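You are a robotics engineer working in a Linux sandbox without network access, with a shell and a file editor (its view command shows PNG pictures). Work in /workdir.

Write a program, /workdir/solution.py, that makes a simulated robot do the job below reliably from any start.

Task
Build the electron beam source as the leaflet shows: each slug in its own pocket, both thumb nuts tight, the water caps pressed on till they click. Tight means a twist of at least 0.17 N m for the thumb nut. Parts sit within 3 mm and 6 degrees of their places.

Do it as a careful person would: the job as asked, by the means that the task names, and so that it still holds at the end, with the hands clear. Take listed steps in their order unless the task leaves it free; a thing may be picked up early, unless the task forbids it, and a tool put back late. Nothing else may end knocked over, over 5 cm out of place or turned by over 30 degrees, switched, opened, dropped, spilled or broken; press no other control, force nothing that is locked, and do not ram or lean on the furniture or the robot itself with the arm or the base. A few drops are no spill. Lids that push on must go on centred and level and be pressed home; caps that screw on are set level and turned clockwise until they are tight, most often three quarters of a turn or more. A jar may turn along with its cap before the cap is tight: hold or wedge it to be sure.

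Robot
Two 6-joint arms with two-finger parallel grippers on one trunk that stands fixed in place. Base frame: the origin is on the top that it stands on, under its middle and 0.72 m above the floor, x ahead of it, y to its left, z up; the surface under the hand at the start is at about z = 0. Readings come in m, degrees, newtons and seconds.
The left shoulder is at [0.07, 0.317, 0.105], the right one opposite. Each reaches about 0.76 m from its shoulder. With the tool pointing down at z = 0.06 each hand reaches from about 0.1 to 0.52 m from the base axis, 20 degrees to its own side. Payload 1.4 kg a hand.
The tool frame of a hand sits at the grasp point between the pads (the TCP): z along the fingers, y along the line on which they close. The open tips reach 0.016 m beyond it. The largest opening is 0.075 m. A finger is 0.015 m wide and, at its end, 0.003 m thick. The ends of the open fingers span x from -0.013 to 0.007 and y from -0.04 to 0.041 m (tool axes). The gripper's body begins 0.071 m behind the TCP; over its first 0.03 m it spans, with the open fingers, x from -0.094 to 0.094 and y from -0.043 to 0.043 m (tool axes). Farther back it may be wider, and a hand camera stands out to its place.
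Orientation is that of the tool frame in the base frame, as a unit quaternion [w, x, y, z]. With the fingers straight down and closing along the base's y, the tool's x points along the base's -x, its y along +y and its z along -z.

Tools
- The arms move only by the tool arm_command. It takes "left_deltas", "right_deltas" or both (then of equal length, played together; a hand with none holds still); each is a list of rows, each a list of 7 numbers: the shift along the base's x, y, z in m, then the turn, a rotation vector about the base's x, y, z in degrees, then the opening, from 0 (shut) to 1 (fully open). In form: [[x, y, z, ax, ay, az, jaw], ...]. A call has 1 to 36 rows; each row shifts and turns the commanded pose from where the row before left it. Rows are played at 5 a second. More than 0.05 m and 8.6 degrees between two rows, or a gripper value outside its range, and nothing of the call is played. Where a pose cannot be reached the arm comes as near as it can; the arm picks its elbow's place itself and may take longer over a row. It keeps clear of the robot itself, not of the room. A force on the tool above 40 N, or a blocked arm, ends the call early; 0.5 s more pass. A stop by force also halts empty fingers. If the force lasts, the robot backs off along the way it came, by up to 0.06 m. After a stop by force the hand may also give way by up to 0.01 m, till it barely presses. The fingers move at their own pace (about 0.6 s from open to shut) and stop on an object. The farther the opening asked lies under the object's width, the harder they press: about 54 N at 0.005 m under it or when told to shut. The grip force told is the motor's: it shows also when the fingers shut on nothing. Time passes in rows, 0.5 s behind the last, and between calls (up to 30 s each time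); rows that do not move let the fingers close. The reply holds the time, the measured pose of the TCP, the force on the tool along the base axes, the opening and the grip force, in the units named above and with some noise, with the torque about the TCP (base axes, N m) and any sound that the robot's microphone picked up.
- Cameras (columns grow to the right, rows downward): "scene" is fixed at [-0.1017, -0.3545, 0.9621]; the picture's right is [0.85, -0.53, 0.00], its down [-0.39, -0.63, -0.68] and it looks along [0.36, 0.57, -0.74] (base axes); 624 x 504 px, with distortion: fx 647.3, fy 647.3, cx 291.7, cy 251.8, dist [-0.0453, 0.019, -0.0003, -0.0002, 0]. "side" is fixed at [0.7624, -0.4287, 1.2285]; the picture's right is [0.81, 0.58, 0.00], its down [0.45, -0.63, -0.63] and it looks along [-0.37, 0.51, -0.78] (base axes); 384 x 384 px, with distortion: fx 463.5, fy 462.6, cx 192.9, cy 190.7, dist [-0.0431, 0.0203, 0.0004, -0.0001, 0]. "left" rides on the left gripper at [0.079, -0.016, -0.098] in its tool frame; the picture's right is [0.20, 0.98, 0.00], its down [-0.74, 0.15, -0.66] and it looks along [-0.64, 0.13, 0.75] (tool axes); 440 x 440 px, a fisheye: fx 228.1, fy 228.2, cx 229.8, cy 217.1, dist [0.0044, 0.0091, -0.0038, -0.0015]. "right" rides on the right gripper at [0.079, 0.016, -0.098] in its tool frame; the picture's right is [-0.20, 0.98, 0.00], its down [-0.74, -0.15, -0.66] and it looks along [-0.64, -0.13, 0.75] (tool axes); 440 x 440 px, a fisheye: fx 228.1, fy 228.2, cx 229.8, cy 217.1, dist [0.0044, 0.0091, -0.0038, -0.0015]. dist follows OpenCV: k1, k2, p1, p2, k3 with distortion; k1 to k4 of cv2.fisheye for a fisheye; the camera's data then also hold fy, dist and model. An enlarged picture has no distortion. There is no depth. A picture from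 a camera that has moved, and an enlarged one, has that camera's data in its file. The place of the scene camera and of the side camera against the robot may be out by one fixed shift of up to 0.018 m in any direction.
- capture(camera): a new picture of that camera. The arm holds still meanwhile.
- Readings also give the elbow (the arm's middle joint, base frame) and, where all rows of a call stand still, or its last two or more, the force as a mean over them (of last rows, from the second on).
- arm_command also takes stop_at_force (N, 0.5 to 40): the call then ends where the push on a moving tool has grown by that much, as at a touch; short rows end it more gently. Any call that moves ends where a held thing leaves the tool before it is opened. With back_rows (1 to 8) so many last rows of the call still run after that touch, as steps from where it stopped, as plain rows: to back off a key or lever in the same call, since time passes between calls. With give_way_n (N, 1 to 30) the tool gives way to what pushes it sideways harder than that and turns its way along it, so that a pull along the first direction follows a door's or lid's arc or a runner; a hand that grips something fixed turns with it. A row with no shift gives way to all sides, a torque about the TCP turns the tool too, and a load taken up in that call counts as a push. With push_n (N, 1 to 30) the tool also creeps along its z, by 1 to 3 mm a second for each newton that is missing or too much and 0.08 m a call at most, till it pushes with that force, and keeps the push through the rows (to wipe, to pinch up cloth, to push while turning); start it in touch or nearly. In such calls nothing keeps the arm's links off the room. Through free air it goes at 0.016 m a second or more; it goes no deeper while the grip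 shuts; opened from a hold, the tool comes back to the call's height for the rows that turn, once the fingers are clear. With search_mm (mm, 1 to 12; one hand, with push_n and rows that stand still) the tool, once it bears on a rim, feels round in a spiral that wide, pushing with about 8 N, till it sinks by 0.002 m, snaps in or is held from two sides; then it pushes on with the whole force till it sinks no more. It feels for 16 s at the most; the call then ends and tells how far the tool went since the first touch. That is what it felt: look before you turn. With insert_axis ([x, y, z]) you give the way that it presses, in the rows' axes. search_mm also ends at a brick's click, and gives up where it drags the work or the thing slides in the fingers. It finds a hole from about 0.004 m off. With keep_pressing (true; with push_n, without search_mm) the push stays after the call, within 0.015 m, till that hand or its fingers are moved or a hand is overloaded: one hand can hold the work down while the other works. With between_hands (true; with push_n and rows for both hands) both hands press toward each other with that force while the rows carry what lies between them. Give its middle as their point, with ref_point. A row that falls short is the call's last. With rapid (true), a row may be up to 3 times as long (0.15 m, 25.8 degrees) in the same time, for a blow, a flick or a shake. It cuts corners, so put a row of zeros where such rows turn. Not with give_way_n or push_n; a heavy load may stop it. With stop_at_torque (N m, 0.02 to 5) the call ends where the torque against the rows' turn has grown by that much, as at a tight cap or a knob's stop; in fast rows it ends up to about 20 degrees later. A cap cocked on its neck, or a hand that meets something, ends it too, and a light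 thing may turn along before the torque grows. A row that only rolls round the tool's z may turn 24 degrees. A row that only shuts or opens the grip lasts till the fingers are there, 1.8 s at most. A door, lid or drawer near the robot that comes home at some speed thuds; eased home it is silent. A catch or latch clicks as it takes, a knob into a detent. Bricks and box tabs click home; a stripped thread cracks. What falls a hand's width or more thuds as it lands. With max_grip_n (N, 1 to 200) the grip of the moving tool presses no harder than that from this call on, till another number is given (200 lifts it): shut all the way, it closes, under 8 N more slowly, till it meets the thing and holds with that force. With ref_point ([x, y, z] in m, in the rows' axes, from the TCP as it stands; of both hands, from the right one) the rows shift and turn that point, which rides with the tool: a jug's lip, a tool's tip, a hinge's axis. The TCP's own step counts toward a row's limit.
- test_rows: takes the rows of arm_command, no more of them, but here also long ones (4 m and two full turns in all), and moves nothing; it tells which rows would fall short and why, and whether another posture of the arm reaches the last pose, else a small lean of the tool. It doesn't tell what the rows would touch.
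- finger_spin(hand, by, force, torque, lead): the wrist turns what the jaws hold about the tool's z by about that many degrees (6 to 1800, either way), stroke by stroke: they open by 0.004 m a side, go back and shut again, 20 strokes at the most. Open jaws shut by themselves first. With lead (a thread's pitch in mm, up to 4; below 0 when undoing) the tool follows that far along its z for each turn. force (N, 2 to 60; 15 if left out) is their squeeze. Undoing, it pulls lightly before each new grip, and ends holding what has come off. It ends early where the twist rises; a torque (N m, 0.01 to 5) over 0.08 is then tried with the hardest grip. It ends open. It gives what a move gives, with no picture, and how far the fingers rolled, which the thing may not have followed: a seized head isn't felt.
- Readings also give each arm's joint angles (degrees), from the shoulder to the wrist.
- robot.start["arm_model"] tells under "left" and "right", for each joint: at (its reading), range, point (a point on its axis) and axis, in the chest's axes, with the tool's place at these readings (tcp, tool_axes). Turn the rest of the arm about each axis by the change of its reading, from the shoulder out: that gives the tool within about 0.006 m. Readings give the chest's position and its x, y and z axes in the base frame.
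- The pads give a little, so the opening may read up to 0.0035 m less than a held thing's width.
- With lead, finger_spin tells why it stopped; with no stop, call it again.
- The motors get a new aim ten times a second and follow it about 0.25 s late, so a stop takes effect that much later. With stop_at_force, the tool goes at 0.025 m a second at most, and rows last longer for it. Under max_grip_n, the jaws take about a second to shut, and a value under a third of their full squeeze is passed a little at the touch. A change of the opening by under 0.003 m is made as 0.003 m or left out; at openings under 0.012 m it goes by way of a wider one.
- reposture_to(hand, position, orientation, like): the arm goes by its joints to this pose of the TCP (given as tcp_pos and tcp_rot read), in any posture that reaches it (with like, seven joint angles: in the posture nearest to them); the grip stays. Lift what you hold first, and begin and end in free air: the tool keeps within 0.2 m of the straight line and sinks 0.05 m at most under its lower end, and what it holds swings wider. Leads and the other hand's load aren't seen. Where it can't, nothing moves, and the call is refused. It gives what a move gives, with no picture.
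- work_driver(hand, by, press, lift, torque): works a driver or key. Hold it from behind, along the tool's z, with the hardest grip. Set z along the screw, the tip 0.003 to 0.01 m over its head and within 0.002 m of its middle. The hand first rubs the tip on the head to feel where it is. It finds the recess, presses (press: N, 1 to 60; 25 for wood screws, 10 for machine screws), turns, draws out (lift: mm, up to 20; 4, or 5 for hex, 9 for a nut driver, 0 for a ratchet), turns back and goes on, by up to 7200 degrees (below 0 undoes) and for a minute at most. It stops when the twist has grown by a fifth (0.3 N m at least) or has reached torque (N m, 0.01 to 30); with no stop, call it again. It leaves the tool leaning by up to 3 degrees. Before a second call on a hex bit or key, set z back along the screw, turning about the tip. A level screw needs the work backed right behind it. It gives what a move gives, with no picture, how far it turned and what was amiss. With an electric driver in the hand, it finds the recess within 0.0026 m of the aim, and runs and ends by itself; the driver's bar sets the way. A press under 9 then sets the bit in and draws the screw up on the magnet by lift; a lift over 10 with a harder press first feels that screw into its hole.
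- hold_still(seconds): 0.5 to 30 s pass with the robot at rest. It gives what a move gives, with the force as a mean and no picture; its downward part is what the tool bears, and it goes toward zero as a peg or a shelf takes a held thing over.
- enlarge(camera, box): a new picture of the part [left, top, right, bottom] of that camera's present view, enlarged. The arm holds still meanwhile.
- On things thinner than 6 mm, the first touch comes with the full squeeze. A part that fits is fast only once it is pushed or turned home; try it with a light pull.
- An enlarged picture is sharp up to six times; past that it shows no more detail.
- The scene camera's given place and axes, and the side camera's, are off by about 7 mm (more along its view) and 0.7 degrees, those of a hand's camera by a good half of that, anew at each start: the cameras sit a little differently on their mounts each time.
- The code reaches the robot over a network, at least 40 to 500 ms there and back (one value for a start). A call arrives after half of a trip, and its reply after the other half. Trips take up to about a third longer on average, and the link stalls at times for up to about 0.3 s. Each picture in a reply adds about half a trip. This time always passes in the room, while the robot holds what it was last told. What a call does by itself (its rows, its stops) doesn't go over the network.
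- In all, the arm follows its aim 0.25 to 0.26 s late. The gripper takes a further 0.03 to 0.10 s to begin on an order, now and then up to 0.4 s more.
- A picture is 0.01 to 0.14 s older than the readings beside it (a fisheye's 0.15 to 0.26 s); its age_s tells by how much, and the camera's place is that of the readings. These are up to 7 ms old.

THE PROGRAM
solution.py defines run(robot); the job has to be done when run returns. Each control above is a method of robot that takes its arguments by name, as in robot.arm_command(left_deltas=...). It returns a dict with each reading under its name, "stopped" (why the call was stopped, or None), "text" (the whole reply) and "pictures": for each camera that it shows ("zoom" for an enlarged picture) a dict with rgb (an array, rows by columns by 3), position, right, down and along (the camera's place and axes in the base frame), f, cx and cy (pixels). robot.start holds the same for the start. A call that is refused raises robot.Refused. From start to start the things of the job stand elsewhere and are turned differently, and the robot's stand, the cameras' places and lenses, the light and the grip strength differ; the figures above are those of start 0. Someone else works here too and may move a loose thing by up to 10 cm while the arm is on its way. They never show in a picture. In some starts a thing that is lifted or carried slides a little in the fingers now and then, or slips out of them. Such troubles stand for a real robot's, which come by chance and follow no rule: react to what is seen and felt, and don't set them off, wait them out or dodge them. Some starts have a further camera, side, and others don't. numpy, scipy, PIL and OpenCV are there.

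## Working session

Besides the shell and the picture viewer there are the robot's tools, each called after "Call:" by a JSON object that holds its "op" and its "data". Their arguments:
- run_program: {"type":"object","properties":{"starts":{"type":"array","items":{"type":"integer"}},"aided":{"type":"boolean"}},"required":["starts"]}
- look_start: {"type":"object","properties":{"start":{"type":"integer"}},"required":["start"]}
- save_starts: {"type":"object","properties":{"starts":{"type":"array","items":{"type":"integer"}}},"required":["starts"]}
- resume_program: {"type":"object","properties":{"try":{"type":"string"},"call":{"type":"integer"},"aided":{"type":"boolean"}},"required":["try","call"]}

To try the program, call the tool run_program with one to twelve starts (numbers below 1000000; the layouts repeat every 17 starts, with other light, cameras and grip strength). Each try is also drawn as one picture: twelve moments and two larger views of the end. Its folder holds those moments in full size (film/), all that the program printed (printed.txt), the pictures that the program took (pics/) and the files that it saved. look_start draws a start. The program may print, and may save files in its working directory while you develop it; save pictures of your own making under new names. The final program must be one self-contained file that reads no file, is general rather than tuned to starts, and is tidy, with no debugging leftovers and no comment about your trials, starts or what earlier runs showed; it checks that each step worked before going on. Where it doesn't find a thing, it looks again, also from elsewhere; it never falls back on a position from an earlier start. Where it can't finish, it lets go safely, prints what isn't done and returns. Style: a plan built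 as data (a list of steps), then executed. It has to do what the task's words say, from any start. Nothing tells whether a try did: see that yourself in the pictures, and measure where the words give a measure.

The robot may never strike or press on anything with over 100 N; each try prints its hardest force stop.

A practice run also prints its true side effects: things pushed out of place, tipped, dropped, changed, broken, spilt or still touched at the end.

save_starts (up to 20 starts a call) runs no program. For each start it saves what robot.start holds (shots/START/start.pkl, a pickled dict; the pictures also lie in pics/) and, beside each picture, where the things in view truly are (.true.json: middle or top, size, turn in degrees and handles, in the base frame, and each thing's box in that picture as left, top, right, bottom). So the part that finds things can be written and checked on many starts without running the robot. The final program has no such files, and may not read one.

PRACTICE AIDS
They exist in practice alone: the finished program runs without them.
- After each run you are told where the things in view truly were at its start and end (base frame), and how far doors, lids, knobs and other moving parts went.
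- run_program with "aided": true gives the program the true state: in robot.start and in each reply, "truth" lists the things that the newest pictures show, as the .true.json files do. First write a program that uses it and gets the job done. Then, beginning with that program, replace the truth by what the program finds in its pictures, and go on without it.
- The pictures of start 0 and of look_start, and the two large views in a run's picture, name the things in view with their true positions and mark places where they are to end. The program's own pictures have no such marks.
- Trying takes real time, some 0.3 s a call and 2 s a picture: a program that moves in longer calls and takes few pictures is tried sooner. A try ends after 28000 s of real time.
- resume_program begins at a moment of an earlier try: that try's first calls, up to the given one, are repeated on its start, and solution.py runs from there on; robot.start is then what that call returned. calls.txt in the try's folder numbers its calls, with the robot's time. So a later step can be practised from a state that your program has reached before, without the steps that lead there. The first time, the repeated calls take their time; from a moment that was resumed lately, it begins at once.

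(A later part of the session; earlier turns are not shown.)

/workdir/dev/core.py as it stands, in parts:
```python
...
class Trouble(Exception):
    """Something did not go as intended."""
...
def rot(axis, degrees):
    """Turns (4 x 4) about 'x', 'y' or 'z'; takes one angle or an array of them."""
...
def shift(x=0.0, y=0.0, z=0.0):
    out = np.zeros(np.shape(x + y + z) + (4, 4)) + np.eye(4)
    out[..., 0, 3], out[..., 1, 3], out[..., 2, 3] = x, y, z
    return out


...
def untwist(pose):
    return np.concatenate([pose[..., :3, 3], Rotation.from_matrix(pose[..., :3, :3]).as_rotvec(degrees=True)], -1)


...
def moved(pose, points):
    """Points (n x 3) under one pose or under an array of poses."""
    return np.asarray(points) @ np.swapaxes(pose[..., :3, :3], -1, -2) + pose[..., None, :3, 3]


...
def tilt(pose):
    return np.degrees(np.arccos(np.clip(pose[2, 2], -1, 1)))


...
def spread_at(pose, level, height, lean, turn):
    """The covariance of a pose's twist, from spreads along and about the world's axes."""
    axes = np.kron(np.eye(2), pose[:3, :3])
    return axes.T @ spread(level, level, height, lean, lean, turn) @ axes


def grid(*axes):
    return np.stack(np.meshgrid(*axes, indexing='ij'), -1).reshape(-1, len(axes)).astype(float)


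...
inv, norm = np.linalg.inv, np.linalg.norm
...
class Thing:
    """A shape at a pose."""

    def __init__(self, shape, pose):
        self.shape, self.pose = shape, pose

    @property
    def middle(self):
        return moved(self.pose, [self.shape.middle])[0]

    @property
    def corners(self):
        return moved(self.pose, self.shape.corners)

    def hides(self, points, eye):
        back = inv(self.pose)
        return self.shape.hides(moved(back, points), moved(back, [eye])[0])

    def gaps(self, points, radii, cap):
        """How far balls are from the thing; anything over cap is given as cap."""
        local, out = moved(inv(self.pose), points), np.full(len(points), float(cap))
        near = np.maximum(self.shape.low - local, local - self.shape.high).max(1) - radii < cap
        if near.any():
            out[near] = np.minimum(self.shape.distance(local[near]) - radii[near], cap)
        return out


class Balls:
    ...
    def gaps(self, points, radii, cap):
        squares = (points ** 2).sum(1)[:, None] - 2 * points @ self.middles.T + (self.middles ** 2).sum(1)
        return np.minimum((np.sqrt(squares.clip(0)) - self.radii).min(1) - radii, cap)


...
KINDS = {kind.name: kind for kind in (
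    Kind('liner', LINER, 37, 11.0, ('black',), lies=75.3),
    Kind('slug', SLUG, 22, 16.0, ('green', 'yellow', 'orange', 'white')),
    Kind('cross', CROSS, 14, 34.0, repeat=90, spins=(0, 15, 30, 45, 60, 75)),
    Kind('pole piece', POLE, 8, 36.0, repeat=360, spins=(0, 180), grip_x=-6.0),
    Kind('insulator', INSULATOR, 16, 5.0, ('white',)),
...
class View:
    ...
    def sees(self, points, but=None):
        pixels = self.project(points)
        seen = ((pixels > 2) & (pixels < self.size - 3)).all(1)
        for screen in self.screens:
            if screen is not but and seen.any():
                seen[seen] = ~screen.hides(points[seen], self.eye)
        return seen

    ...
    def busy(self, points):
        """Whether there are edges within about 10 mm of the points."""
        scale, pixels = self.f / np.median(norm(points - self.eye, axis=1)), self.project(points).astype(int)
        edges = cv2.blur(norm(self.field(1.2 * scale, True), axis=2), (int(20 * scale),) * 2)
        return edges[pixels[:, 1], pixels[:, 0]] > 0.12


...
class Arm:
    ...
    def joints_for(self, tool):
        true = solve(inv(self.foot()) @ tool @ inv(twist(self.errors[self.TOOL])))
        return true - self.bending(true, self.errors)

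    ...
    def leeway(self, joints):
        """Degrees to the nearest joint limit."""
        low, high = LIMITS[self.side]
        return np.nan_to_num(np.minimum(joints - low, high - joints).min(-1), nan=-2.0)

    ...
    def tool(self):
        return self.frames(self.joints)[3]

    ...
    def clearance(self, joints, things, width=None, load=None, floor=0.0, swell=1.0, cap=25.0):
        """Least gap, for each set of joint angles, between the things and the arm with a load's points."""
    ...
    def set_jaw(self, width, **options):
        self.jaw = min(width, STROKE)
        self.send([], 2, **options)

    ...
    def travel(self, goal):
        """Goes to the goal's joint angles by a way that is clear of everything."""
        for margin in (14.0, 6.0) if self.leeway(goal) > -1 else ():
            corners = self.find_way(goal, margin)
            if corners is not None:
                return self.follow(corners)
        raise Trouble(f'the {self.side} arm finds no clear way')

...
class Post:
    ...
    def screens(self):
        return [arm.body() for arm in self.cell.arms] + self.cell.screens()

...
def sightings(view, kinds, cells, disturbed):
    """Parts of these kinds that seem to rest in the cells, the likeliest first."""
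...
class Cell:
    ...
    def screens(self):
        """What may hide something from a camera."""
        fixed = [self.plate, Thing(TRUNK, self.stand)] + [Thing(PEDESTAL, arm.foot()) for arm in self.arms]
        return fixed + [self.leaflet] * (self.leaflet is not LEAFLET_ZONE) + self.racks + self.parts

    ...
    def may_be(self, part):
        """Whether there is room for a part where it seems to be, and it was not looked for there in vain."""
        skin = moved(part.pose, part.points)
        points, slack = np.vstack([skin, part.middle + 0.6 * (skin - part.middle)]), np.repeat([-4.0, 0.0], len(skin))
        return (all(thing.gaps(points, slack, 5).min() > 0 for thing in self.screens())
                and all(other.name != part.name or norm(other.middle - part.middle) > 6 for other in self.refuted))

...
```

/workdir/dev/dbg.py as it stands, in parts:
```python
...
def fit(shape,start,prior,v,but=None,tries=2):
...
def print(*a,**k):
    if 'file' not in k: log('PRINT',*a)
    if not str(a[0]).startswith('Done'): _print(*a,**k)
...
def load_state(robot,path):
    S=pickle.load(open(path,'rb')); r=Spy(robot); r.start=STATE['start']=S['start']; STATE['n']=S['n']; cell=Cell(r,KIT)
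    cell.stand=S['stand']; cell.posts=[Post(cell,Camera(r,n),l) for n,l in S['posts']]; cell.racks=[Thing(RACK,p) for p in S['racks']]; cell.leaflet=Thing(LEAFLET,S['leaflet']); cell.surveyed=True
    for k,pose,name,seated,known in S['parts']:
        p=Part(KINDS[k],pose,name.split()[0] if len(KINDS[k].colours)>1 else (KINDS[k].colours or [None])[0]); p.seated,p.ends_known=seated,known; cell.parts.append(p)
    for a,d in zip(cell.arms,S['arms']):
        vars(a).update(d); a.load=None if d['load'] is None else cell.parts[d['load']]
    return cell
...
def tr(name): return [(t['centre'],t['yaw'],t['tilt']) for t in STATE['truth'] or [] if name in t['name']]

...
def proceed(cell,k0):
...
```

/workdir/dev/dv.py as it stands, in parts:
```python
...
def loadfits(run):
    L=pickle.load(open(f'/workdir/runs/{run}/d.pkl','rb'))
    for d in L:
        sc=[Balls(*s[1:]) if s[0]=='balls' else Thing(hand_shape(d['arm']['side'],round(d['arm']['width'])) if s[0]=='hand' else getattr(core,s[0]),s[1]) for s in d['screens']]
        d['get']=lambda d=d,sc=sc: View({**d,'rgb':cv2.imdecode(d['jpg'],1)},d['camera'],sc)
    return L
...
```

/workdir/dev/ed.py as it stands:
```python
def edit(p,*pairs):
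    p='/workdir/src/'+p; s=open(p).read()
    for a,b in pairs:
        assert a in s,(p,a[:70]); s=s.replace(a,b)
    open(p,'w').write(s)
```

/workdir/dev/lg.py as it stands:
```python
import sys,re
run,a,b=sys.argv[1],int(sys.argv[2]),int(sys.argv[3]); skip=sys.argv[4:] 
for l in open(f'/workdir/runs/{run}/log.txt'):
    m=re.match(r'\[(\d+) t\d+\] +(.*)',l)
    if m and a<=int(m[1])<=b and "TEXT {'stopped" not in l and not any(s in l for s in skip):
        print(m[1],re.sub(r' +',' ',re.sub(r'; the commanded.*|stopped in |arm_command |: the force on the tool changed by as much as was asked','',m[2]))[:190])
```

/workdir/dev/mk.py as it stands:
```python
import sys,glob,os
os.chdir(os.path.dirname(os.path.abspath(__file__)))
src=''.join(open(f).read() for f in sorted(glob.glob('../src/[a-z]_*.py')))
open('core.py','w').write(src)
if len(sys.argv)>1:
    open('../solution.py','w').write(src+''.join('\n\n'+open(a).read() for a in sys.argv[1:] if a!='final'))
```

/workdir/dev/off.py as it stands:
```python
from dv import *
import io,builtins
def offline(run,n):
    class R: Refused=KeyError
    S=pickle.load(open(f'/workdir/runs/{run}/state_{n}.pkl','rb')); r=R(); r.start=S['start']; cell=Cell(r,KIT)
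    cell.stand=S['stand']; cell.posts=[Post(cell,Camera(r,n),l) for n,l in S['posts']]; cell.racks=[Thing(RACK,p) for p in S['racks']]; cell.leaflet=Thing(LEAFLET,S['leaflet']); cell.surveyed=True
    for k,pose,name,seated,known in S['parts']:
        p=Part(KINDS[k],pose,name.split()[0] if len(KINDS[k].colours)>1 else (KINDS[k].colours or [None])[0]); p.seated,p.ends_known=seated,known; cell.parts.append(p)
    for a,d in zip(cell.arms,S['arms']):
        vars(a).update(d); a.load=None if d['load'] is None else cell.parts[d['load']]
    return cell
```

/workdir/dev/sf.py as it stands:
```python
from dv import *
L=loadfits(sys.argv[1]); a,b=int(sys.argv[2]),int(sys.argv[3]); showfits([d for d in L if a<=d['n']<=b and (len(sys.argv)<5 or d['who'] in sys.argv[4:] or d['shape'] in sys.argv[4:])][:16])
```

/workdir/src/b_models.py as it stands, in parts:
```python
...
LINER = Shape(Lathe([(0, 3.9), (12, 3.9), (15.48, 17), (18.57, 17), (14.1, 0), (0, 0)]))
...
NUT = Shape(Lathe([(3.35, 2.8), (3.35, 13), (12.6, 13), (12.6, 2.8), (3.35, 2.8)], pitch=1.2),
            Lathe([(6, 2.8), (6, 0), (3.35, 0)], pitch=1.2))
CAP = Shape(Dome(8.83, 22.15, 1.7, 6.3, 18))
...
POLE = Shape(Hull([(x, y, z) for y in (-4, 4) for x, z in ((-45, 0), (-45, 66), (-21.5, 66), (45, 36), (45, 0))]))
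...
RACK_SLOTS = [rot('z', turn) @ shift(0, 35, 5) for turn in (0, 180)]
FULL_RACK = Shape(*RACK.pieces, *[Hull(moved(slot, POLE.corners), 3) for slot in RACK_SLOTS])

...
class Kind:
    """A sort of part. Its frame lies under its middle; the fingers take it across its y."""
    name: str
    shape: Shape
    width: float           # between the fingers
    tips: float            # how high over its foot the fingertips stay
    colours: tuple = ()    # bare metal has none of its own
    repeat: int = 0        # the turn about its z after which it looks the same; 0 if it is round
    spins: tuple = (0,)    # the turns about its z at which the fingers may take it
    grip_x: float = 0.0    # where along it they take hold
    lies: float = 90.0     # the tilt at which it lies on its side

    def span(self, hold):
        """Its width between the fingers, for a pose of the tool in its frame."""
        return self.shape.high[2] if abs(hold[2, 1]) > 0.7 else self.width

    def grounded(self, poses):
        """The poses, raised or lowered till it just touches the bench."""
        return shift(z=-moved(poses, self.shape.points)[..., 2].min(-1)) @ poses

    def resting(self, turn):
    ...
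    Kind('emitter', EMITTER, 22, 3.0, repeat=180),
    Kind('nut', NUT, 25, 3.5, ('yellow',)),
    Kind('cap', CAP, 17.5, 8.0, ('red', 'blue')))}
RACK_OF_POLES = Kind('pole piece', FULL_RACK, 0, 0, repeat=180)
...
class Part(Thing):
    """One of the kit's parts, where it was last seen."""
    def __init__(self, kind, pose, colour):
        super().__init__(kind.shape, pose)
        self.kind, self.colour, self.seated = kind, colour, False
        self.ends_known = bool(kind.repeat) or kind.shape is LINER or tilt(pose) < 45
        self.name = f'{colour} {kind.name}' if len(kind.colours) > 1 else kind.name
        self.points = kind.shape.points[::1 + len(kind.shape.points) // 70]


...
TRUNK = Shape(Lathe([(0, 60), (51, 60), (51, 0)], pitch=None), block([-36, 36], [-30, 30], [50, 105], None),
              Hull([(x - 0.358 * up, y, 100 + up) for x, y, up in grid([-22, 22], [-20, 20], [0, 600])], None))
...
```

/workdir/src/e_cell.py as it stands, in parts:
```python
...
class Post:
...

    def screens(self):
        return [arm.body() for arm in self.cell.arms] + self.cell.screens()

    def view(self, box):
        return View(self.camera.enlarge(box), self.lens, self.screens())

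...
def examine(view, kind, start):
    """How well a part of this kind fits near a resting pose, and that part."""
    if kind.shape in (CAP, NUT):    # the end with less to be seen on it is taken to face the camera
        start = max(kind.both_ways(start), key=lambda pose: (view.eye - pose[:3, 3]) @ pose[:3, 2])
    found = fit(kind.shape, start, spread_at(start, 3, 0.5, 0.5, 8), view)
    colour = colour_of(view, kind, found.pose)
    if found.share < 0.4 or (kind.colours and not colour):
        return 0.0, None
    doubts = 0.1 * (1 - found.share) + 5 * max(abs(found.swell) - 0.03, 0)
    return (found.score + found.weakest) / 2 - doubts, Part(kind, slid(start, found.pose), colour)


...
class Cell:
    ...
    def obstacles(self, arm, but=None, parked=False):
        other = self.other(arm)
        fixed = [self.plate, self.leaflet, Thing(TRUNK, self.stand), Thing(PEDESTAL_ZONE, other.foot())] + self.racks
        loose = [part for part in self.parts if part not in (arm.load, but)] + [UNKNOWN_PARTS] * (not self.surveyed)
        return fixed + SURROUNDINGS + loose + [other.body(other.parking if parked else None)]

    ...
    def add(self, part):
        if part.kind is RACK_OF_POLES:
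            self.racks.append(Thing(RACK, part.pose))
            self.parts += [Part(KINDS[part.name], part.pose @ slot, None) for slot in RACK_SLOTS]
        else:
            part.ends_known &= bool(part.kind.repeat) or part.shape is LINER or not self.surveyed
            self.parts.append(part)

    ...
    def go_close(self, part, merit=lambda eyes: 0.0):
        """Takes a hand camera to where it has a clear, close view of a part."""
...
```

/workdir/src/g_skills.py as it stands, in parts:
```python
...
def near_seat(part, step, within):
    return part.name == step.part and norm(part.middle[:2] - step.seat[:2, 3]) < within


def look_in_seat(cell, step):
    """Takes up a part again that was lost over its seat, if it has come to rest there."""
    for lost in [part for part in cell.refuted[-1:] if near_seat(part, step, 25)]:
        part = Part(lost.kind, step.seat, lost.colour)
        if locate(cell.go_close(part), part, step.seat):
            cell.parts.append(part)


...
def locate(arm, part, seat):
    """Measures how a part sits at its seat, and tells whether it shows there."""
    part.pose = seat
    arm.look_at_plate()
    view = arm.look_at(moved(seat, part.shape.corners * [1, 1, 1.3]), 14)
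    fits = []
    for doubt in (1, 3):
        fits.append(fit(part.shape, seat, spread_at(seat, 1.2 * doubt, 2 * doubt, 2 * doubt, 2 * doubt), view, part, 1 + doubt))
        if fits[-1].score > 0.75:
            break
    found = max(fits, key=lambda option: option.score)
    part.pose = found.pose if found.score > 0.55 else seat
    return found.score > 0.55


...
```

```bash
cd /workdir/dev; python lg.py 029_start16 100 331 "fit look_at_plate" "fit line_up" "fit inspect" "fit locate" | cut -c1-150 | grep -v "fit detect" | head -40; cat dv.py; python sf.py 029_start16 336 361 detect
```

```text
100 TEXT {'heard': 'thud'} heard: thud
102 PRINT DROPPED liner (np.int64(-75), 50) [-130.4 -103.2 113.2] [(array([216., -97., 16.]), 29.0, 72), (array([183., 58., 9.]), 89.0, 180)]
102 PRINT Trouble: test drop
102 PRINT LOST liner [-130.4 -103.2 113.2]
102 STATE recover 102
106 LEG liner left cost 17 hold 0 from [-104.5 320.8 0. ] to [40. 25. 43.1] j [ 15. -5. 132. 52. -0. 1.] [-44. 31. 78. 71. -0. -90.]
108 fit confirm LINER 0.92 w0.91 sh1.00 e183 [-0.8 -1.2 -0.3 0.2 0.1 -1.6] at [-105.4 319.6 -0.3]
110 fit confirm LINER 0.92 w0.91 sh1.00 e177 [ 0.4 -0.3 -0.4 0.1 -0. 0.7] at [-104.7 319.2 -0.4]
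115 TAKE liner 35.4 58.6
125 STOP row 5 (left hand)
125 LOWER liner 0.1 -1.4
130 LOCATE liner True [ 0.4 -0.6 -0. 0.3 0. -0.2]
130 STATE 1 130
130 LEG liner left cost 22 hold 10 from [-197.5 156.6 0. ] to [ 40. -25. 43.1] j [-45. -4. 134. 59. -3. 17.] [-33. 36. 71. 71. -10. 95.]
132 fit confirm LINER 0.97 w0.96 sh1.00 e178 [-1.2 -1.3 0.2 -0.1 0.2 -0. ] at [-198.7 155.3 0.2]
134 fit confirm LINER 0.95 w0.94 sh1.00 e191 [-0.4 -0.8 0. 0. 0.1 -3. ] at [-199. 154.7 0. ]
139 TAKE liner 35.2 58.0
153 STOP row 5 (left hand)
154 LOWER liner -1.0 1.8
159 LOCATE liner True [ 0.8 0.4 -0. 0.2 -1.5 0. ]
159 STATE 2 159
159 LEG liner right cost 52 hold 45 from [-134.5 -116. 13.6] to [-235. 35. 0.] j [ 20. 12. 126. 54. 31. -68.] [ 69. 4. 131. 13. 36. 38.]
162 fit confirm LINER 0.89 w0.88 sh1.00 e152 [-2.8 0.4 -0.5 -1.8 -2.1 0.7] at [-137.3 -115.7 13.1]
164 fit confirm LINER 0.90 w0.88 sh1.00 e152 [ 0. 0.7 -0.1 -0.1 -0.1 0.2] at [-139.6 -113.6 13.7]
169 TAKE liner 35.2 57.8
175 STOP row 5 (right hand)
176 STOP row 3 (right hand)
176 LOWER liner 6.2 -1.0
180 fit confirm LINER 0.92 w0.90 sh1.00 e171 [-0.8 8.2 4.7 1.5 0.4 -2.2] at [-235.8 43.2 4.7]
180 LEG liner left cost 17 hold 0 from [-235.7 38.8 0.1] to [-10. -25. 43.1] j [-78. 8. 119. 53. -1. 2.] [-41. 30. 79. 70. -0. 88.]
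184 fit confirm LINER 0.84 w0.82 sh1.00 e148 [-0.1 -5.6 0.6 -0.9 -0.1 -0.8] at [-235.8 33.2 0.8]
186 fit confirm LINER 0.07 w0.07 sh1.00 e-185 [-2.8 -1.7 0.2 -0.3 -0.1 1.9] at [-238.9 33.4 0.4]
186 fit confirm LINER 0.09 w0.08 sh0.99 e-174 [-13. 2. -1.3 -0.3 0.7 1. ] at [-249.1 37. -1.2]
190 fit confirm LINER 0.05 w0.04 sh1.00 e-185 [-1.3 -4.3 -1. -0. 0.1 -2.6] at [-237.3 30.8 -0.8]
190 fit confirm LINER 0.11 w0.07 sh1.00 e-162 [-15.4 -2.9 -5.1 -0.7 0.4 0.1] at [-251.4 32.2 -4.9]
190 PRINT Trouble: the liner is not where it was
190 STATE recover 190
310 LEG liner right cost 141 hold 135 from [-160.4 28.5 17. ] to [-196.8 -100. 22.1] j [ 84. 26. 101. 57. -42. -99.] [ 45. 21. 114. 67. 24. -44.]
313 fit confirm LINER 0.90 w0.89 sh1.00 e99 [-2.2 6.3 2.4 -0.1 0.9 -1.3] at [-162.6 34.8 19.4]
315 fit confirm LINER 0.92 w0.92 sh1.00 e103 [-1.9 1. 0.7 -0.1 0.1 -1.8] at [-164.6 35.2 17.9]
from core import *
import pickle,json,time,sys,os
np.set_printoptions(linewidth=200,suppress=True,precision=2)
def camera_of(p,O=(0,0,0)): return frame(p['right'],p['down'],p['along'],np.array(p['position'])*1000-O)
def draw(view,shape,pose,s=1.5,im=None,col=(0,255,0),gamma=.75):
    if im is None: im=cv2.resize((255*(view.rgb[...,::-1]/255.)**gamma).astype(np.uint8),None,fx=s,fy=s,interpolation=cv2.INTER_CUBIC)
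    if shape is None: return im
    e,_=view.edges_of(shape,pose)
    for a in (view.project(moved(pose,e[:,:3]))+.5)*s-.5:
        cv2.circle(im,(int(a[0]*16),int(a[1]*16)),10,col,-1,cv2.LINE_AA,4)
    return im
def sheet(ims,n=3,name='a'):
    h=max(i.shape[0] for i in ims); w=max(i.shape[1] for i in ims)
    ims=[cv2.copyMakeBorder(i,0,h-i.shape[0],0,w-i.shape[1],0) for i in ims]
    while len(ims)%n: ims.append(ims[0]*0)
    cv2.imwrite(f'/workdir/pics/{name}.png',np.vstack([np.hstack(ims[i:i+n]) for i in range(0,len(ims),n)]))
def bundle(build,par,items,free,widths=(2,2,1.5,1.5,1,1,.8,.8),psig=2.0,offset=False):
    """items: [views,pose,prior,start,arg]"""
    par=dict(par); p0=dict(par); n=len(free)+2; off=np.zeros(2)
    for w in widths:
        H=np.zeros((n+6*len(items),)*2); b=np.zeros(len(H)); sc=[]
        for i,k in enumerate(free): H[i,i]+=1/psig**2; b[i]+=(p0[k]-par[k])/psig**2
        H[n-2,n-2]+=1 if offset else 1e9; H[n-1,n-1]+=1 if offset else 1e9
        cache={}
        for j,it in enumerate(items):
            views,pose,prior,start,arg=it; ix=np.r_[np.arange(n),n+6*j+np.arange(6)]
            for v in views:
                a=v.arg if hasattr(v,'arg') else arg
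                if a not in cache: cache[a]=[build(par,a)]+[build({**par,k:par[k]+1e-3},a) for k in free]
                S=cache[a]; eye=moved(inv(pose),[v.eye])[0]
                E=[np.vstack([p.edges(eye) for p in s.pieces]) for s in S]
                m=~S[0].hides(E[0][:,:3]+E[0][:,6:],eye)&v.sees(moved(pose,E[0][:,:3]))
                if m.sum()<5: continue
                u,nn,J=v.trace(pose,E[0][m]); scale=v.f/norm(moved(pose,E[0][m,:3])-v.eye,axis=1)
                Jp=[]
                for e in E[1:]:
                    d=((v.project(moved(pose,e[m,:3]))-u)*nn).sum(1)/1e-3 if len(e)==len(m) else 0*scale
                    Jp.append(np.where(np.abs(d)<10*scale,d,0))
                J=np.c_[np.array(Jp).T,nn,np.einsum('ni,nij->nj',nn,J)]
                ww=w*max(1,np.median(scale)/4)
                o,s=v.peaks(u,nn,ww); bel=s*np.exp(-.5*(o/ww)**2); sc.append(bel.max(1).mean()); bel/=bel.sum(1,keepdims=True)+.15
                H[np.ix_(ix,ix)]+=J.T@(J*bel.sum(1)[:,None])/ww**2; b[ix]+=J.T@(bel*o).sum(1)/ww**2
            s_=slice(n+6*j,n+6*j+6); H[s_,s_]+=inv(prior); b[s_]-=inv(prior)@untwist(inv(start)@pose)
        x=np.linalg.solve(H,b)
        for i,k in enumerate(free): par[k]+=x[i]
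        off+=x[n-2:n]
        for j,it in enumerate(items):
            it[1]=it[1]@twist(x[n+6*j:n+6*j+6])
            for v in it[0]: v.centre=v.centre+x[n-2:n]
    sd=np.sqrt(np.diag(inv(H)))
    print('score',round(np.mean(sc),3),'off',off,' '.join(f'{k}={par[k]:.2f}({sd[i]:.2f})' for i,k in enumerate(free)))
    return par
def oproj(p,c):
    m=p.get('model'); fy=p.get('fy',p['f'])
    if m=='fisheye':
        r=np.hypot(c[...,0],c[...,1])+1e-12; th=np.arctan2(r,c[...,2]); k=p['dist']
        s=th*(1+k[0]*th**2+k[1]*th**4+k[2]*th**6+k[3]*th**8)/r; x,y=c[...,0]*s,c[...,1]*s
    else:
        x,y=c[...,0]/c[...,2],c[...,1]/c[...,2]
        if m=='radial':
            k=p['dist']; r2=x*x+y*y; s=1+k[0]*r2+k[1]*r2**2+k[4]*r2**3
            x,y=x*s+2*k[2]*x*y+k[3]*(r2+2*x*x), y*s+k[2]*(r2+2*y*y)+2*k[3]*x*y
    return np.stack([p['f']*x+p['cx'],fy*y+p['cy']],-1)
def fake(p,f=None,c=None,size=None):
    f=f or p['f']; size=size or p['rgb'].shape[1::-1]; c=(p['cx'],p['cy']) if c is None else c
    x,y=np.meshgrid(np.arange(size[0])+.5,np.arange(size[1])+.5); u=(oproj(p,np.dstack([(x-c[0])/f,(y-c[1])/f,1+0*x]))-.5).astype(np.float32)
    return dict(rgb=cv2.remap(p['rgb'],u,None,cv2.INTER_CUBIC),f=f,cx=c[0],cy=c[1],**{k:p[k] for k in('position','right','down','along')})
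def shot(i):
    st=pickle.load(open(f'/workdir/shots/{i}/start.pkl','rb')); T={}
    for cam in st['pictures']:
        for t in json.load(open(f'/workdir/shots/{i}/pics/000_{cam}.true.json'))['things']: T[tuple(t['centre'])]=t
    T=list(T.values()); pole=max([t['centre'] for t in T if t['name']=='pole piece'],key=lambda c:c[1])
    return st,T,np.array([pole[0]*1000-110,pole[1]*1000+180,0])
def load(run):
    i=int(run.split('start')[1])%17; st,T,O=shot(i); L=pickle.load(open(f'/workdir/runs/{run}/d.pkl','rb')); V=[]
    for d in L:
        sc=[Balls(*b) for b in d['screens']]+[Thing(PLATE,shift()),Thing(TRUNK,shift(*-O))]
        if d.get('hand'): sc.append(Thing(hand_shape(d['hand'][0],round(d['hand'][1])),d['hand'][2]))
        v=View(d,d['camera'],sc); v.tag=d['tag']; v.d=d; V.append(v)
    for t in T: t['p']=np.array(t['centre'])*1000-O
    return V,T,O
import core
def loadfits(run):
    L=pickle.load(open(f'/workdir/runs/{run}/d.pkl','rb'))
    for d in L:
        sc=[Balls(*s[1:]) if s[0]=='balls' else Thing(hand_shape(d['arm']['side'],round(d['arm']['width'])) if s[0]=='hand' else getattr(core,s[0]),s[1]) for s in d['screens']]
        d['get']=lambda d=d,sc=sc: View({**d,'rgb':cv2.imdecode(d['jpg'],1)},d['camera'],sc)
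    return L
def showfits(ds,n=4,size=380,name='a'):
    ims=[]
    for d in ds:
        v=d['get'](); im=draw(v,getattr(core,d['shape'],None),d['pose'],size/v.size[0]); cv2.putText(im,f"{d['n']} {d['who']} {d['score']:.2f}",(4,14),0,.5,(0,0,255),1); ims.append(im)
    sheet(ims,n,name)
```

View /workdir/dev/pics/a.png

```text
The path /workdir/dev/pics/a.png does not exist. Please provide a valid path.
```

View /workdir/pics/a.png

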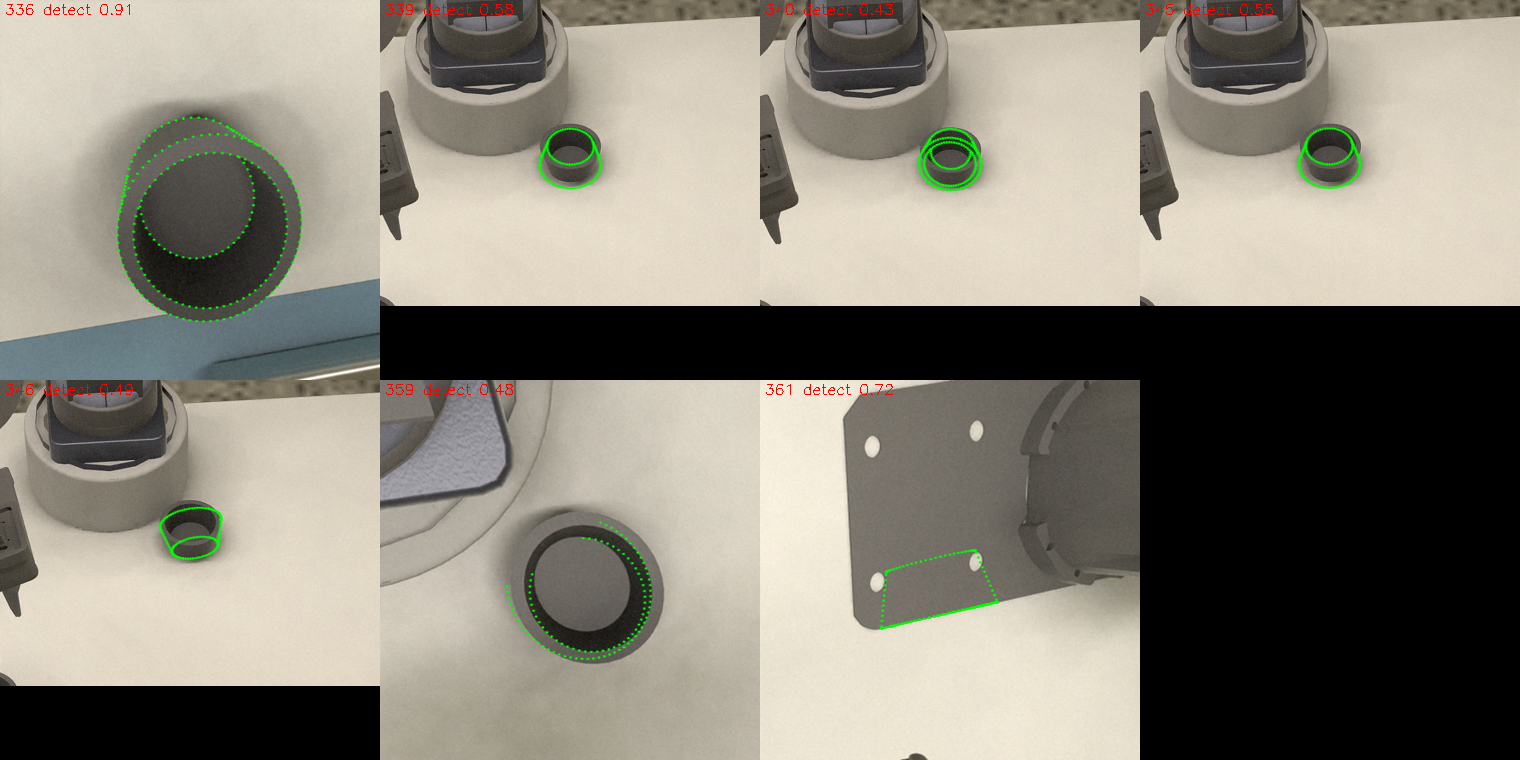

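```bash
cd /workdir/dev; python mk.py; cat > t30.py <<'E'
from off import *
cell=offline('029_start16',332); L=loadfits('029_start16')
print('stand',untwist(cell.stand),[a.errors[a.FOOT] for a in cell.arms])
for d in [d for d in L if d['n'] in (339,359)]:
    v=d['get'](); cells=grid(np.arange(-335,-230,10),np.arange(-25,80,10),[8]); cells=cells[v.sees(cells)]; cells=cells[v.busy(cells)]
    for s,p in sightings(v,[KINDS['liner']],cells,True):
        skin=moved(p.pose,p.points); print(round(s,2),p.pose[:3,3],round(tilt(p.pose)),cell.may_be(p),[round(t.gaps(skin,np.zeros(len(skin)),9).min(),1) for t in cell.screens()[:4]])
E
python t30.py
```

```text
stand [-344.44   -4.26    0.      0.      0.     -0.39] [array([ -0.22, -22.1 ,  -1.92]), array([ -1.95, -13.35,  -4.68])]
0.86 [-283.64   21.99    0.  ] 0 False [np.float64(9.0), np.float64(-17.0), np.float64(9.0), np.float64(9.0)]
0.85 [-283.28   21.97    0.  ] 0 False [np.float64(9.0), np.float64(-17.0), np.float64(9.0), np.float64(9.0)]
0.95 [-285.16   25.24    0.  ] 0 False [np.float64(9.0), np.float64(-17.0), np.float64(9.0), np.float64(9.0)]
```

```bash
cd /workdir/dev; cp -r ../src ../src_bak3; cat > e1.py <<'E'
from ed import edit
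edit('e_cell.py',
("""    def screens(self):
        \"\"\"What may hide something from a camera.\"\"\"
        fixed = [self.plate, Thing(TRUNK, self.stand)] +""","""    @property
    def trunk(self):
        return Thing(TRUNK, shift(*np.mean([arm.errors[arm.FOOT] for arm in self.arms], axis=0)) @ self.stand)

    def screens(self):
        \"\"\"What may hide something from a camera.\"\"\"
        fixed = [self.plate, self.trunk] +"""),
("self.leaflet, Thing(TRUNK, self.stand), Thing","self.leaflet, self.trunk, Thing"),
("    if kind.shape in (CAP, NUT):    # the end","    if kind.two_ended:    # the end"),
("part.ends_known &= bool(part.kind.repeat) or part.shape is LINER or not self.surveyed","part.ends_known &= not (part.kind.two_ended and self.surveyed)"))
edit('b_models.py',
("    lies: float = 90.0     # the tilt at which it lies on its side\n","    lies: float = 90.0     # the tilt at which it lies on its side\n    two_ended: bool = False    # its ends differ, but only a close look tells which is which\n"),
("Kind('nut', NUT, 25, 3.5, ('yellow',)),","Kind('nut', NUT, 25, 3.5, ('yellow',), two_ended=True),"),
("Kind('cap', CAP, 17.5, 8.0, ('red', 'blue')))}","Kind('cap', CAP, 17.5, 8.0, ('red', 'blue'), two_ended=True))}"),
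("self.ends_known = bool(kind.repeat) or kind.shape is LINER or tilt(pose) < 45","self.ends_known = not kind.two_ended or tilt(pose) < 45"),
("FULL_RACK =","SLOT_LEANS = [shift(z=7.7) @ rot('x', lean) @ shift(z=-7) for lean in (10, -10)]    # of a pole piece that has fallen in\nFULL_RACK ="))
edit('g_skills.py',
("""def look_in_seat(cell, step):
    \"\"\"Takes up a part again that was lost over its seat, if it has come to rest there.\"\"\"
    for lost in [part for part in cell.refuted[-1:] if near_seat(part, step, 25)]:
        part = Part(lost.kind, step.seat, lost.colour)
        if locate(cell.go_close(part), part, step.seat):
            cell.parts.append(part)
""","""def look_in_nests(cell, step):
    \"\"\"Takes up a part again that was lost over its seat or its rack, if it has come to rest in there.\"\"\"
    for lost in [part for part in cell.refuted[-1:] if part.name == step.part]:
        slots = [rack.pose @ slot for rack in cell.racks for slot in RACK_SLOTS if lost.shape is POLE]
        for nest in [step.seat] + slots:
            part = Part(lost.kind, nest, lost.colour)
            if norm(part.middle[:2] - lost.middle[:2]) < 30 and locate(cell.go_close(part), part, nest):
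                return cell.parts.append(part)
"""),
("look_in_seat(cell, step)","look_in_nests(cell, step)"),
("""    for doubt in (1, 3):
        fits.append(fit(part.shape, seat, spread_at(seat, 1.2 * doubt, 2 * doubt, 2 * doubt, 2 * doubt), view, part, 1 + doubt))
""","""    for start, doubt in [(seat, 1), (seat, 3)] + [(seat @ lean, 2) for lean in SLOT_LEANS if part.shape is POLE]:
        fits.append(fit(part.shape, start, spread_at(start, 1.2 * doubt, 2 * doubt, 2 * doubt, 2 * doubt), view, part, 1 + doubt))
"""))
E
python e1.py; cat > x11.py <<'E'
import glob,re
_take=take; DROPS={}
def take(leg):
    _take(leg); arm=leg.arm; name=leg.part.kind.name
    if DROPS.get(name):
        want,dx,dy=(list(DROPS[name].pop(0))+[0,0])[:3]; things=arm.cell.obstacles(arm); best=None
        for a in sorted(np.arange(-want,want+1,5),key=lambda a:-abs(a)):
            for up in (0,25,50):
                T=shift(dx,dy,up)@arm.tool@shift(z=11)@rot('y',a)@shift(z=-11); j=arm.joints_for(T)
                if best is None and arm.leeway(j)>2 and arm.clearance(j[None],things)[0]>12: best=j,a,up
        if best is None: return
        arm.travel(best[0]); arm.set_jaw(arm.width+25); robot=arm.robot; robot.hold_still(seconds=2); arm.view(arm.tiles[0])
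        print('DROPPED',leg.part.name,best[1:],(arm.tool@arm.held)[:3,3],[(np.round(np.array(c)*1000),y,t) for c,y,t in tr(TN.get(name,name)) if t>5]); raise Trouble('test drop')
TN={'pole piece':'pole'}
E
cat > x12.py <<'E'
def run(robot):
    DROPS.update({'insulator':[(60,),(30,)],'nut':[(70,),(0,),(90,)],'cap':[(0,),(30,)],'pole piece':[(0,),(0,0,25),(10,)],'emitter':[(10,),(40,)]})
    proceed(load_state(robot,'/workdir/runs/029_start5/state_580.pkl'),9)
E
python mk.py dbg.py x11.py x12.py; python t30.py
```

```text
stand [-344.44   -4.26    0.      0.      0.     -0.39] [array([ -0.22, -22.1 ,  -1.92]), array([ -1.95, -13.35,  -4.68])]
0.86 [-283.64   21.99    0.  ] 0 True [np.float64(9.0), np.float64(6.4), np.float64(9.0), np.float64(9.0)]
0.85 [-283.28   21.97    0.  ] 0 True [np.float64(9.0), np.float64(6.6), np.float64(9.0), np.float64(9.0)]
0.95 [-285.16   25.24    0.  ] 0 True [np.float64(9.0), np.float64(7.1), np.float64(9.0), np.float64(9.0)]
```

Call:
{"op": "resume_program", "data": {"try": "029_start5", "call": 580, "aided": true}}

```text
start 5: the program ran to its end; ended at 3096 s after 781 calls; force stops 0; side effects: none; picture: runs/030_start5/film.png
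truly, at the start (base frame, m): crucible liner middle [0.195, 0.189, 0.009], turned 102.0 degrees; copper slug middle [0.195, 0.032, 0.012], turned -55.0 degrees; crucible liner middle [0.385, 0.33, 0.009], turned -67.0 degrees; alumina slug middle [0.517, 0.168, 0.012], turned -144.0 degrees; crucible liner middle [0.27, 0.141, 0.009], turned 177.0 degrees; nitride slug middle [0.419, 0.267, 0.012], turned -65.0 degrees; crucible liner middle [0.134, 0.194, 0.009], turned 73.0 degrees; chromia slug middle [0.508, 0.331, 0.012], turned 66.0 degrees; divider cross middle [0.418, 0.172, 0.026], turned -169.0 degrees; pole piece middle [0.455, -0.205, 0.038], turned -90.0 degrees; pole piece middle [0.455, -0.275, 0.038], turned 90.0 degrees; ceramic insulator middle [0.271, -0.381, 0.009], turned -60.0 degrees; ceramic insulator middle [0.412, -0.149, 0.009], turned 12.0 degrees; emitter block middle [0.396, -0.393, 0.007], turned 94.0 degrees; thumb nut middle [0.266, -0.302, 0.007], turned -36.0 degrees; thumb nut middle [0.196, -0.291, 0.007], turned 99.0 degrees
truly, at the end (base frame, m): crucible liner middle [0.334, -0.05, 0.052], turned -16.0 degrees; copper slug middle [0.335, 0.0, 0.059], turned -167.0 degrees; crucible liner middle [0.385, 0.0, 0.051], turned -111.0 degrees; alumina slug middle [0.335, -0.05, 0.059], turned 170.0 degrees; crucible liner middle [0.384, -0.05, 0.052], turned 155.0 degrees; nitride slug middle [0.384, -0.049, 0.059], turned -108.0 degrees; crucible liner middle [0.335, 0.001, 0.052], turned -51.0 degrees; chromia slug middle [0.385, 0.0, 0.059], turned 39.0 degrees; divider cross middle [0.359, -0.024, 0.068], turned -180.0 degrees; pole piece middle [0.465, -0.148, 0.012], turned -95.0 degrees; pole piece middle [0.36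, 0.06, 0.045], turned -90.0 degrees; ceramic insulator middle [0.271, -0.381, 0.009], turned -60.0 degrees; ceramic insulator middle [0.412, -0.149, 0.009], turned 12.0 degrees; emitter block middle [0.396, -0.393, 0.007], turned 94.0 degrees; thumb nut middle [0.266, -0.302, 0.007], turned -36.0 degrees; thumb nut middle [0.196, -0.291, 0.007], turned 99.0 degrees
DROPPED pole piece (np.int64(0), 0) [ 108.  -181.6   57. ] []
Trouble: test drop
LOST pole piece [ 108.  -181.6   57. ]
DROPPED pole piece (np.int64(0), 0) [ 109.6 -154.6   57.3] [(array([ 465., -148.,   12.]), -95.0, 76)]
Trouble: test drop
LOST pole piece [ 109.6 -154.6   57.3]
DROPPED pole piece (np.int64(-10), 0) [ 115.1 -249.3   56.1] [(array([ 465., -148.,   12.]), -95.0, 76)]
Trouble: test drop
LOST pole piece [ 115.1 -249.3   56.1]
Trouble: the pole piece is not where it was
Trouble: no pole piece is found
Trouble: no pole piece is found
Trouble: the pole piece is not where it was
Trouble: no way is found to bring the pole piece to its place
gave up at 10 place the pole piece at x 15, y -85 mm on the plate
cpu 454 calls 1361
```

```bash
cd /workdir/dev; python lg.py 030_start5 580 1400 "fit look_at_plate" "fit line_up" "fit inspect" | cut -c1-170 | head -70; ls ../runs/030_start5/film | head -20
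```

```text
580 STATE 9 580
580 LEG pole piece right cost 22 hold 20 from [ 109.6 -180.3 5. ] to [15. 85. 12.] j [ 15. 17. 99. 41. -5. -15.] [ 54. 36. 69. 59. -16. -53.]
583 fit confirm POLE 0.89 w0.72 sh0.69 e131 [-0. -2. -2.2 -0.7 0.2 -0.1] at [ 109.6 -182.4 2.8]
585 fit confirm POLE 0.89 w0.80 sh0.69 e128 [-0.5 -0.3 -0.8 -0.1 0.2 -0. ] at [ 110.5 -181.6 4.1]
589 TAKE pole piece 7.8 51.8
593 PRINT DROPPED pole piece (np.int64(0), 0) [ 108. -181.6 57. ] []
593 PRINT Trouble: test drop
593 PRINT LOST pole piece [ 108. -181.6 57. ]
593 STATE recover 593
597 fit locate POLE 0.89 w0.87 sh0.69 e131 [-1.9 0.1 -2.1 -0.2 0. 0.1] at [ 107.7 -180.2 2.9]
597 LOCATE pole piece True [-1.9 0.1 -2.1 -0.2 0. 0.1]
597 LEG pole piece right cost 31 hold 10 from [ 107.7 -180.2 2.9] to [15. 85. 12.] j [ 14. 26. 86. 54. -3. -15.] [ 51. 44. 55. 70. -8. -51.]
599 fit confirm POLE 0.90 w0.73 sh0.69 e133 [ 1.5 -1.1 -0.5 -0.2 -0.1 0. ] at [ 109.1 -181.4 2.5]
601 fit confirm POLE 0.90 w0.77 sh0.69 e132 [ 0.1 1.4 0.2 -0.1 0.1 0.2] at [ 109.3 -179.5 3.1]
606 TAKE pole piece 7.8 51.9
610 PRINT DROPPED pole piece (np.int64(0), 0) [ 109.6 -154.6 57.3] [(array([ 465., -148., 12.]), -95.0, 76)]
610 PRINT Trouble: test drop
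610 PRINT LOST pole piece [ 109.6 -154.6 57.3]
610 STATE recover 610
614 fit locate POLE 0.27 w0.18 sh0.72 e-80 [-3.6 -1.4 -1.5 3.9 -1.3 -5. ] at [ 106. -181.7 3.5]
614 fit locate POLE 0.53 w0.42 sh0.78 e8 [-12. 0.7 -3.7 4.5 -4.9 5.6] at [ 97.5 -179.7 1.3]
614 fit locate POLE 0.34 w0.31 sh0.75 e-58 [-4.2 -3.4 -2.7 -5. -8.2 -1.5] at [ 105.4 -182.5 3.1]
614 fit locate POLE 0.40 w0.33 sh0.68 e-32 [ -3.5 4. -17.1 2.1 -5.7 4. ] at [ 106.1 -177.6 -11.3]
614 LOCATE pole piece False [ 0. 0. 0. 0. 0. -0.]
620 fit detect POLE 0.31 w0.30 sh0.93 e-85 [-0.2 -2.1 -0.1 0.8 0. 3.6] at [ 66.7 -98.8 56.9]
625 fit detect POLE 0.30 w0.29 sh1.00 e-97 [-0.4 -2.6 0.1 0.7 -0.1 2.3] at [ 66.7 -99.3 57.1]
637 fit detect POLE 0.47 w0.30 sh0.58 e-9 [-3.8 0.8 2. 1.9 1.2 0.6] at [ 193.8 -304.3 47. ]
672 fit detect CAP 0.90 w0.84 sh1.00 e73 [-0.1 -0.6 0.1 0.2 -0. -2.6] at [-89.3 350.7 8.9]
723 LEG pole piece right cost 37 hold 10 from [ 109.5 -250.3 5. ] to [-220. -70. 0.] j [ 3. 27. 85. 55. -1. -4.] [ 77. -10. 128. 48. 2. 12.]
725 fit confirm POLE 0.82 w0.75 sh0.68 e97 [-1. -0.5 -2. -0.4 0.3 0.1] at [ 108.5 -250.8 3. ]
727 fit confirm POLE 0.85 w0.72 sh0.69 e109 [ 0.3 -0.2 -0.5 -0. -0.1 -0. ] at [ 109.9 -250.5 4.3]
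731 TAKE pole piece 7.8 51.7
735 PRINT DROPPED pole piece (np.int64(-10), 0) [ 115.1 -249.3 56.1] [(array([ 465., -148., 12.]), -95.0, 76)]
735 PRINT Trouble: test drop
735 PRINT LOST pole piece [ 115.1 -249.3 56.1]
735 STATE recover 735
740 fit locate POLE 0.86 w0.78 sh0.67 e109 [-2. 1.6 -0.8 -0.1 0.4 0.3] at [ 107.5 -248.7 4.2]
740 LOCATE pole piece True [ 2. -1.6 -0.8 0.1 -0.4 0.3]
745 fit detect POLE 0.65 w0.51 sh1.00 e75 [-0.3 0.3 -0. -2.1 0.1 -1. ] at [ 66.9 -96.5 57. ]
751 fit detect POLE 0.64 w0.51 sh1.00 e70 [-0.3 2.5 -0.1 -2. 0.1 -0.9] at [ 66.7 -96.5 56.9]
754 fit detect POLE 0.63 w0.25 sh1.00 e64 [0.3 1. 0.1 0. 0. 1.2] at [-402.2 263.9 45.1]
758 fit detect POLE 0.53 w0.44 sh0.91 e13 [-0.8 0.8 -0.5 1.8 -2.4 3.3] at [ 222.5 -276.2 44.5]
764 fit detect POLE 0.53 w0.44 sh0.91 e11 [-0.7 0.6 -0.7 1.7 -2.5 1.8] at [ 222.3 -275.2 44.3]
787 fit detect POLE 0.59 w0.56 sh1.00 e42 [ 0.2 0.3 0.5 -0.9 -3.2 -0.1] at [-38.3 -73.7 57.5]
822 fit detect POLE 0.43 w0.35 sh0.92 e-25 [-1.5 -1.5 0.3 0.4 0.1 0.7] at [-121.4 60.3 16.3]
838 fit detect POLE 0.83 w0.12 sh0.72 e116 [-8.9 0.5 1.9 -0.6 0.6 -0. ] at [316.5 87.3 46.9]
851 fit detect POLE 0.53 w0.48 sh0.37 e5 [-9. 1. 0.9 3.4 0.6 2.2] at [ 260.6 -318.9 0.9]
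863 LEG pole piece right cost 46 hold 38 from [ 107.5 -248.7 4.2] to [-205. 80. 0.] j [ 5. 3. 122. 14. -3. -4.] [ 77. -0. 126. 13. 8. 9.]
866 fit confirm POLE 0.87 w0.67 sh0.67 e112 [ 0.2 -1. -1.4 -0.3 0. -0.2] at [ 107.7 -249.7 2.9]
868 fit confirm POLE 0.86 w0.73 sh0.67 e108 [-0.3 -0.7 -0.5 -0. -0.1 -0.1] at [ 108.4 -250. 3.6]
875 TAKE pole piece 7.8 52.1
884 STOP row 4 (right hand)
885 STOP row 4 (right hand)
885 LOWER pole piece 4.8 -0.7
889 fit confirm POLE 0.84 w0.73 sh1.00 e153 [-0.2 5.3 3.1 1. 0.2 0.4] at [-205.2 85.3 3.1]
893 fit detect POLE 0.32 w0.30 sh1.00 e-86 [-0.3 -2.2 0.1 0.6 0. 4.3] at [ 66.7 -99.1 57.1]
955 fit detect POLE 0.56 w0.37 sh0.48 e10 [-0.2 0.2 0.5 -0.6 0. 0.3] at [ 133. -106.4 4.5]
959 fit detect POLE 0.85 w0.64 sh0.50 e72 [-0.7 -2.7 0.2 0.4 -0.1 1.3] at [-206.3 161.6 0.2]
960 LEG pole piece left cost 19 hold 10 from [-205.3 82. 0.1] to [15. 85. 12.] j [-73. -3. 123. 50. -3. -14.] [-38. 24. 88. 59. 6. 41.]
963 fit confirm POLE 0.85 w0.73 sh0.86 e145 [ 0.4 -7.4 2.9 -1.3 0.2 -0.4] at [-204.9 74.6 3. ]
965 fit confirm POLE 0.80 w0.76 sh0.85 e124 [ 0.6 -0.8 1.5 -0.3 -0.2 0.2] at [-204.7 77.5 1.9]
970 TAKE pole piece 7.8 51.7
986 LOWER pole piece -0.2 -2.2
991 fit locate POLE 0.81 w0.68 sh0.70 e103 [-1.2 -0.1 1.2 -0.3 0.2 0.1] at [13.8 84.9 13.2]
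991 LOCATE pole piece True [-1.2 -0.1 1.2 -0.3 0.2 0.1]
991 STATE 10 991
991 LEG pole piece right cost 19 hold 10 from [-206.3 161.6 0. ] to [ 15. -85. 12.] j [82. 39. 68. 60. 2. 13.] [ 33. 16. 99. 53. -6. -33.]
995 fit confirm POLE 0.17 w0.01 sh1.00 e-158 [13.7 10.4 0.3 0.1 -1.6 -8. ] at [-192.5 172. 0.3]
995 fit confirm POLE 0.18 w0.04 sh0.96 e-146 [14.2 13.7 1.7 0.8 -2.1 -7.6] at [-192. 175.3 1.7]
997 fit confirm POLE 0.21 w0.11 sh1.00 e-115 [-17.4 11.2 2.6 1.4 -0.4 2. ] at [-223.6 172.8 2.6]
00_0s.png
01_52s.png
02_145s.png
03_248s.png
04_497s.png
05_765s.png
06_1043s.png
07_1293s.png
08_1776s.png
09_2193s.png
10_2848s.png
11_3096s.png
```

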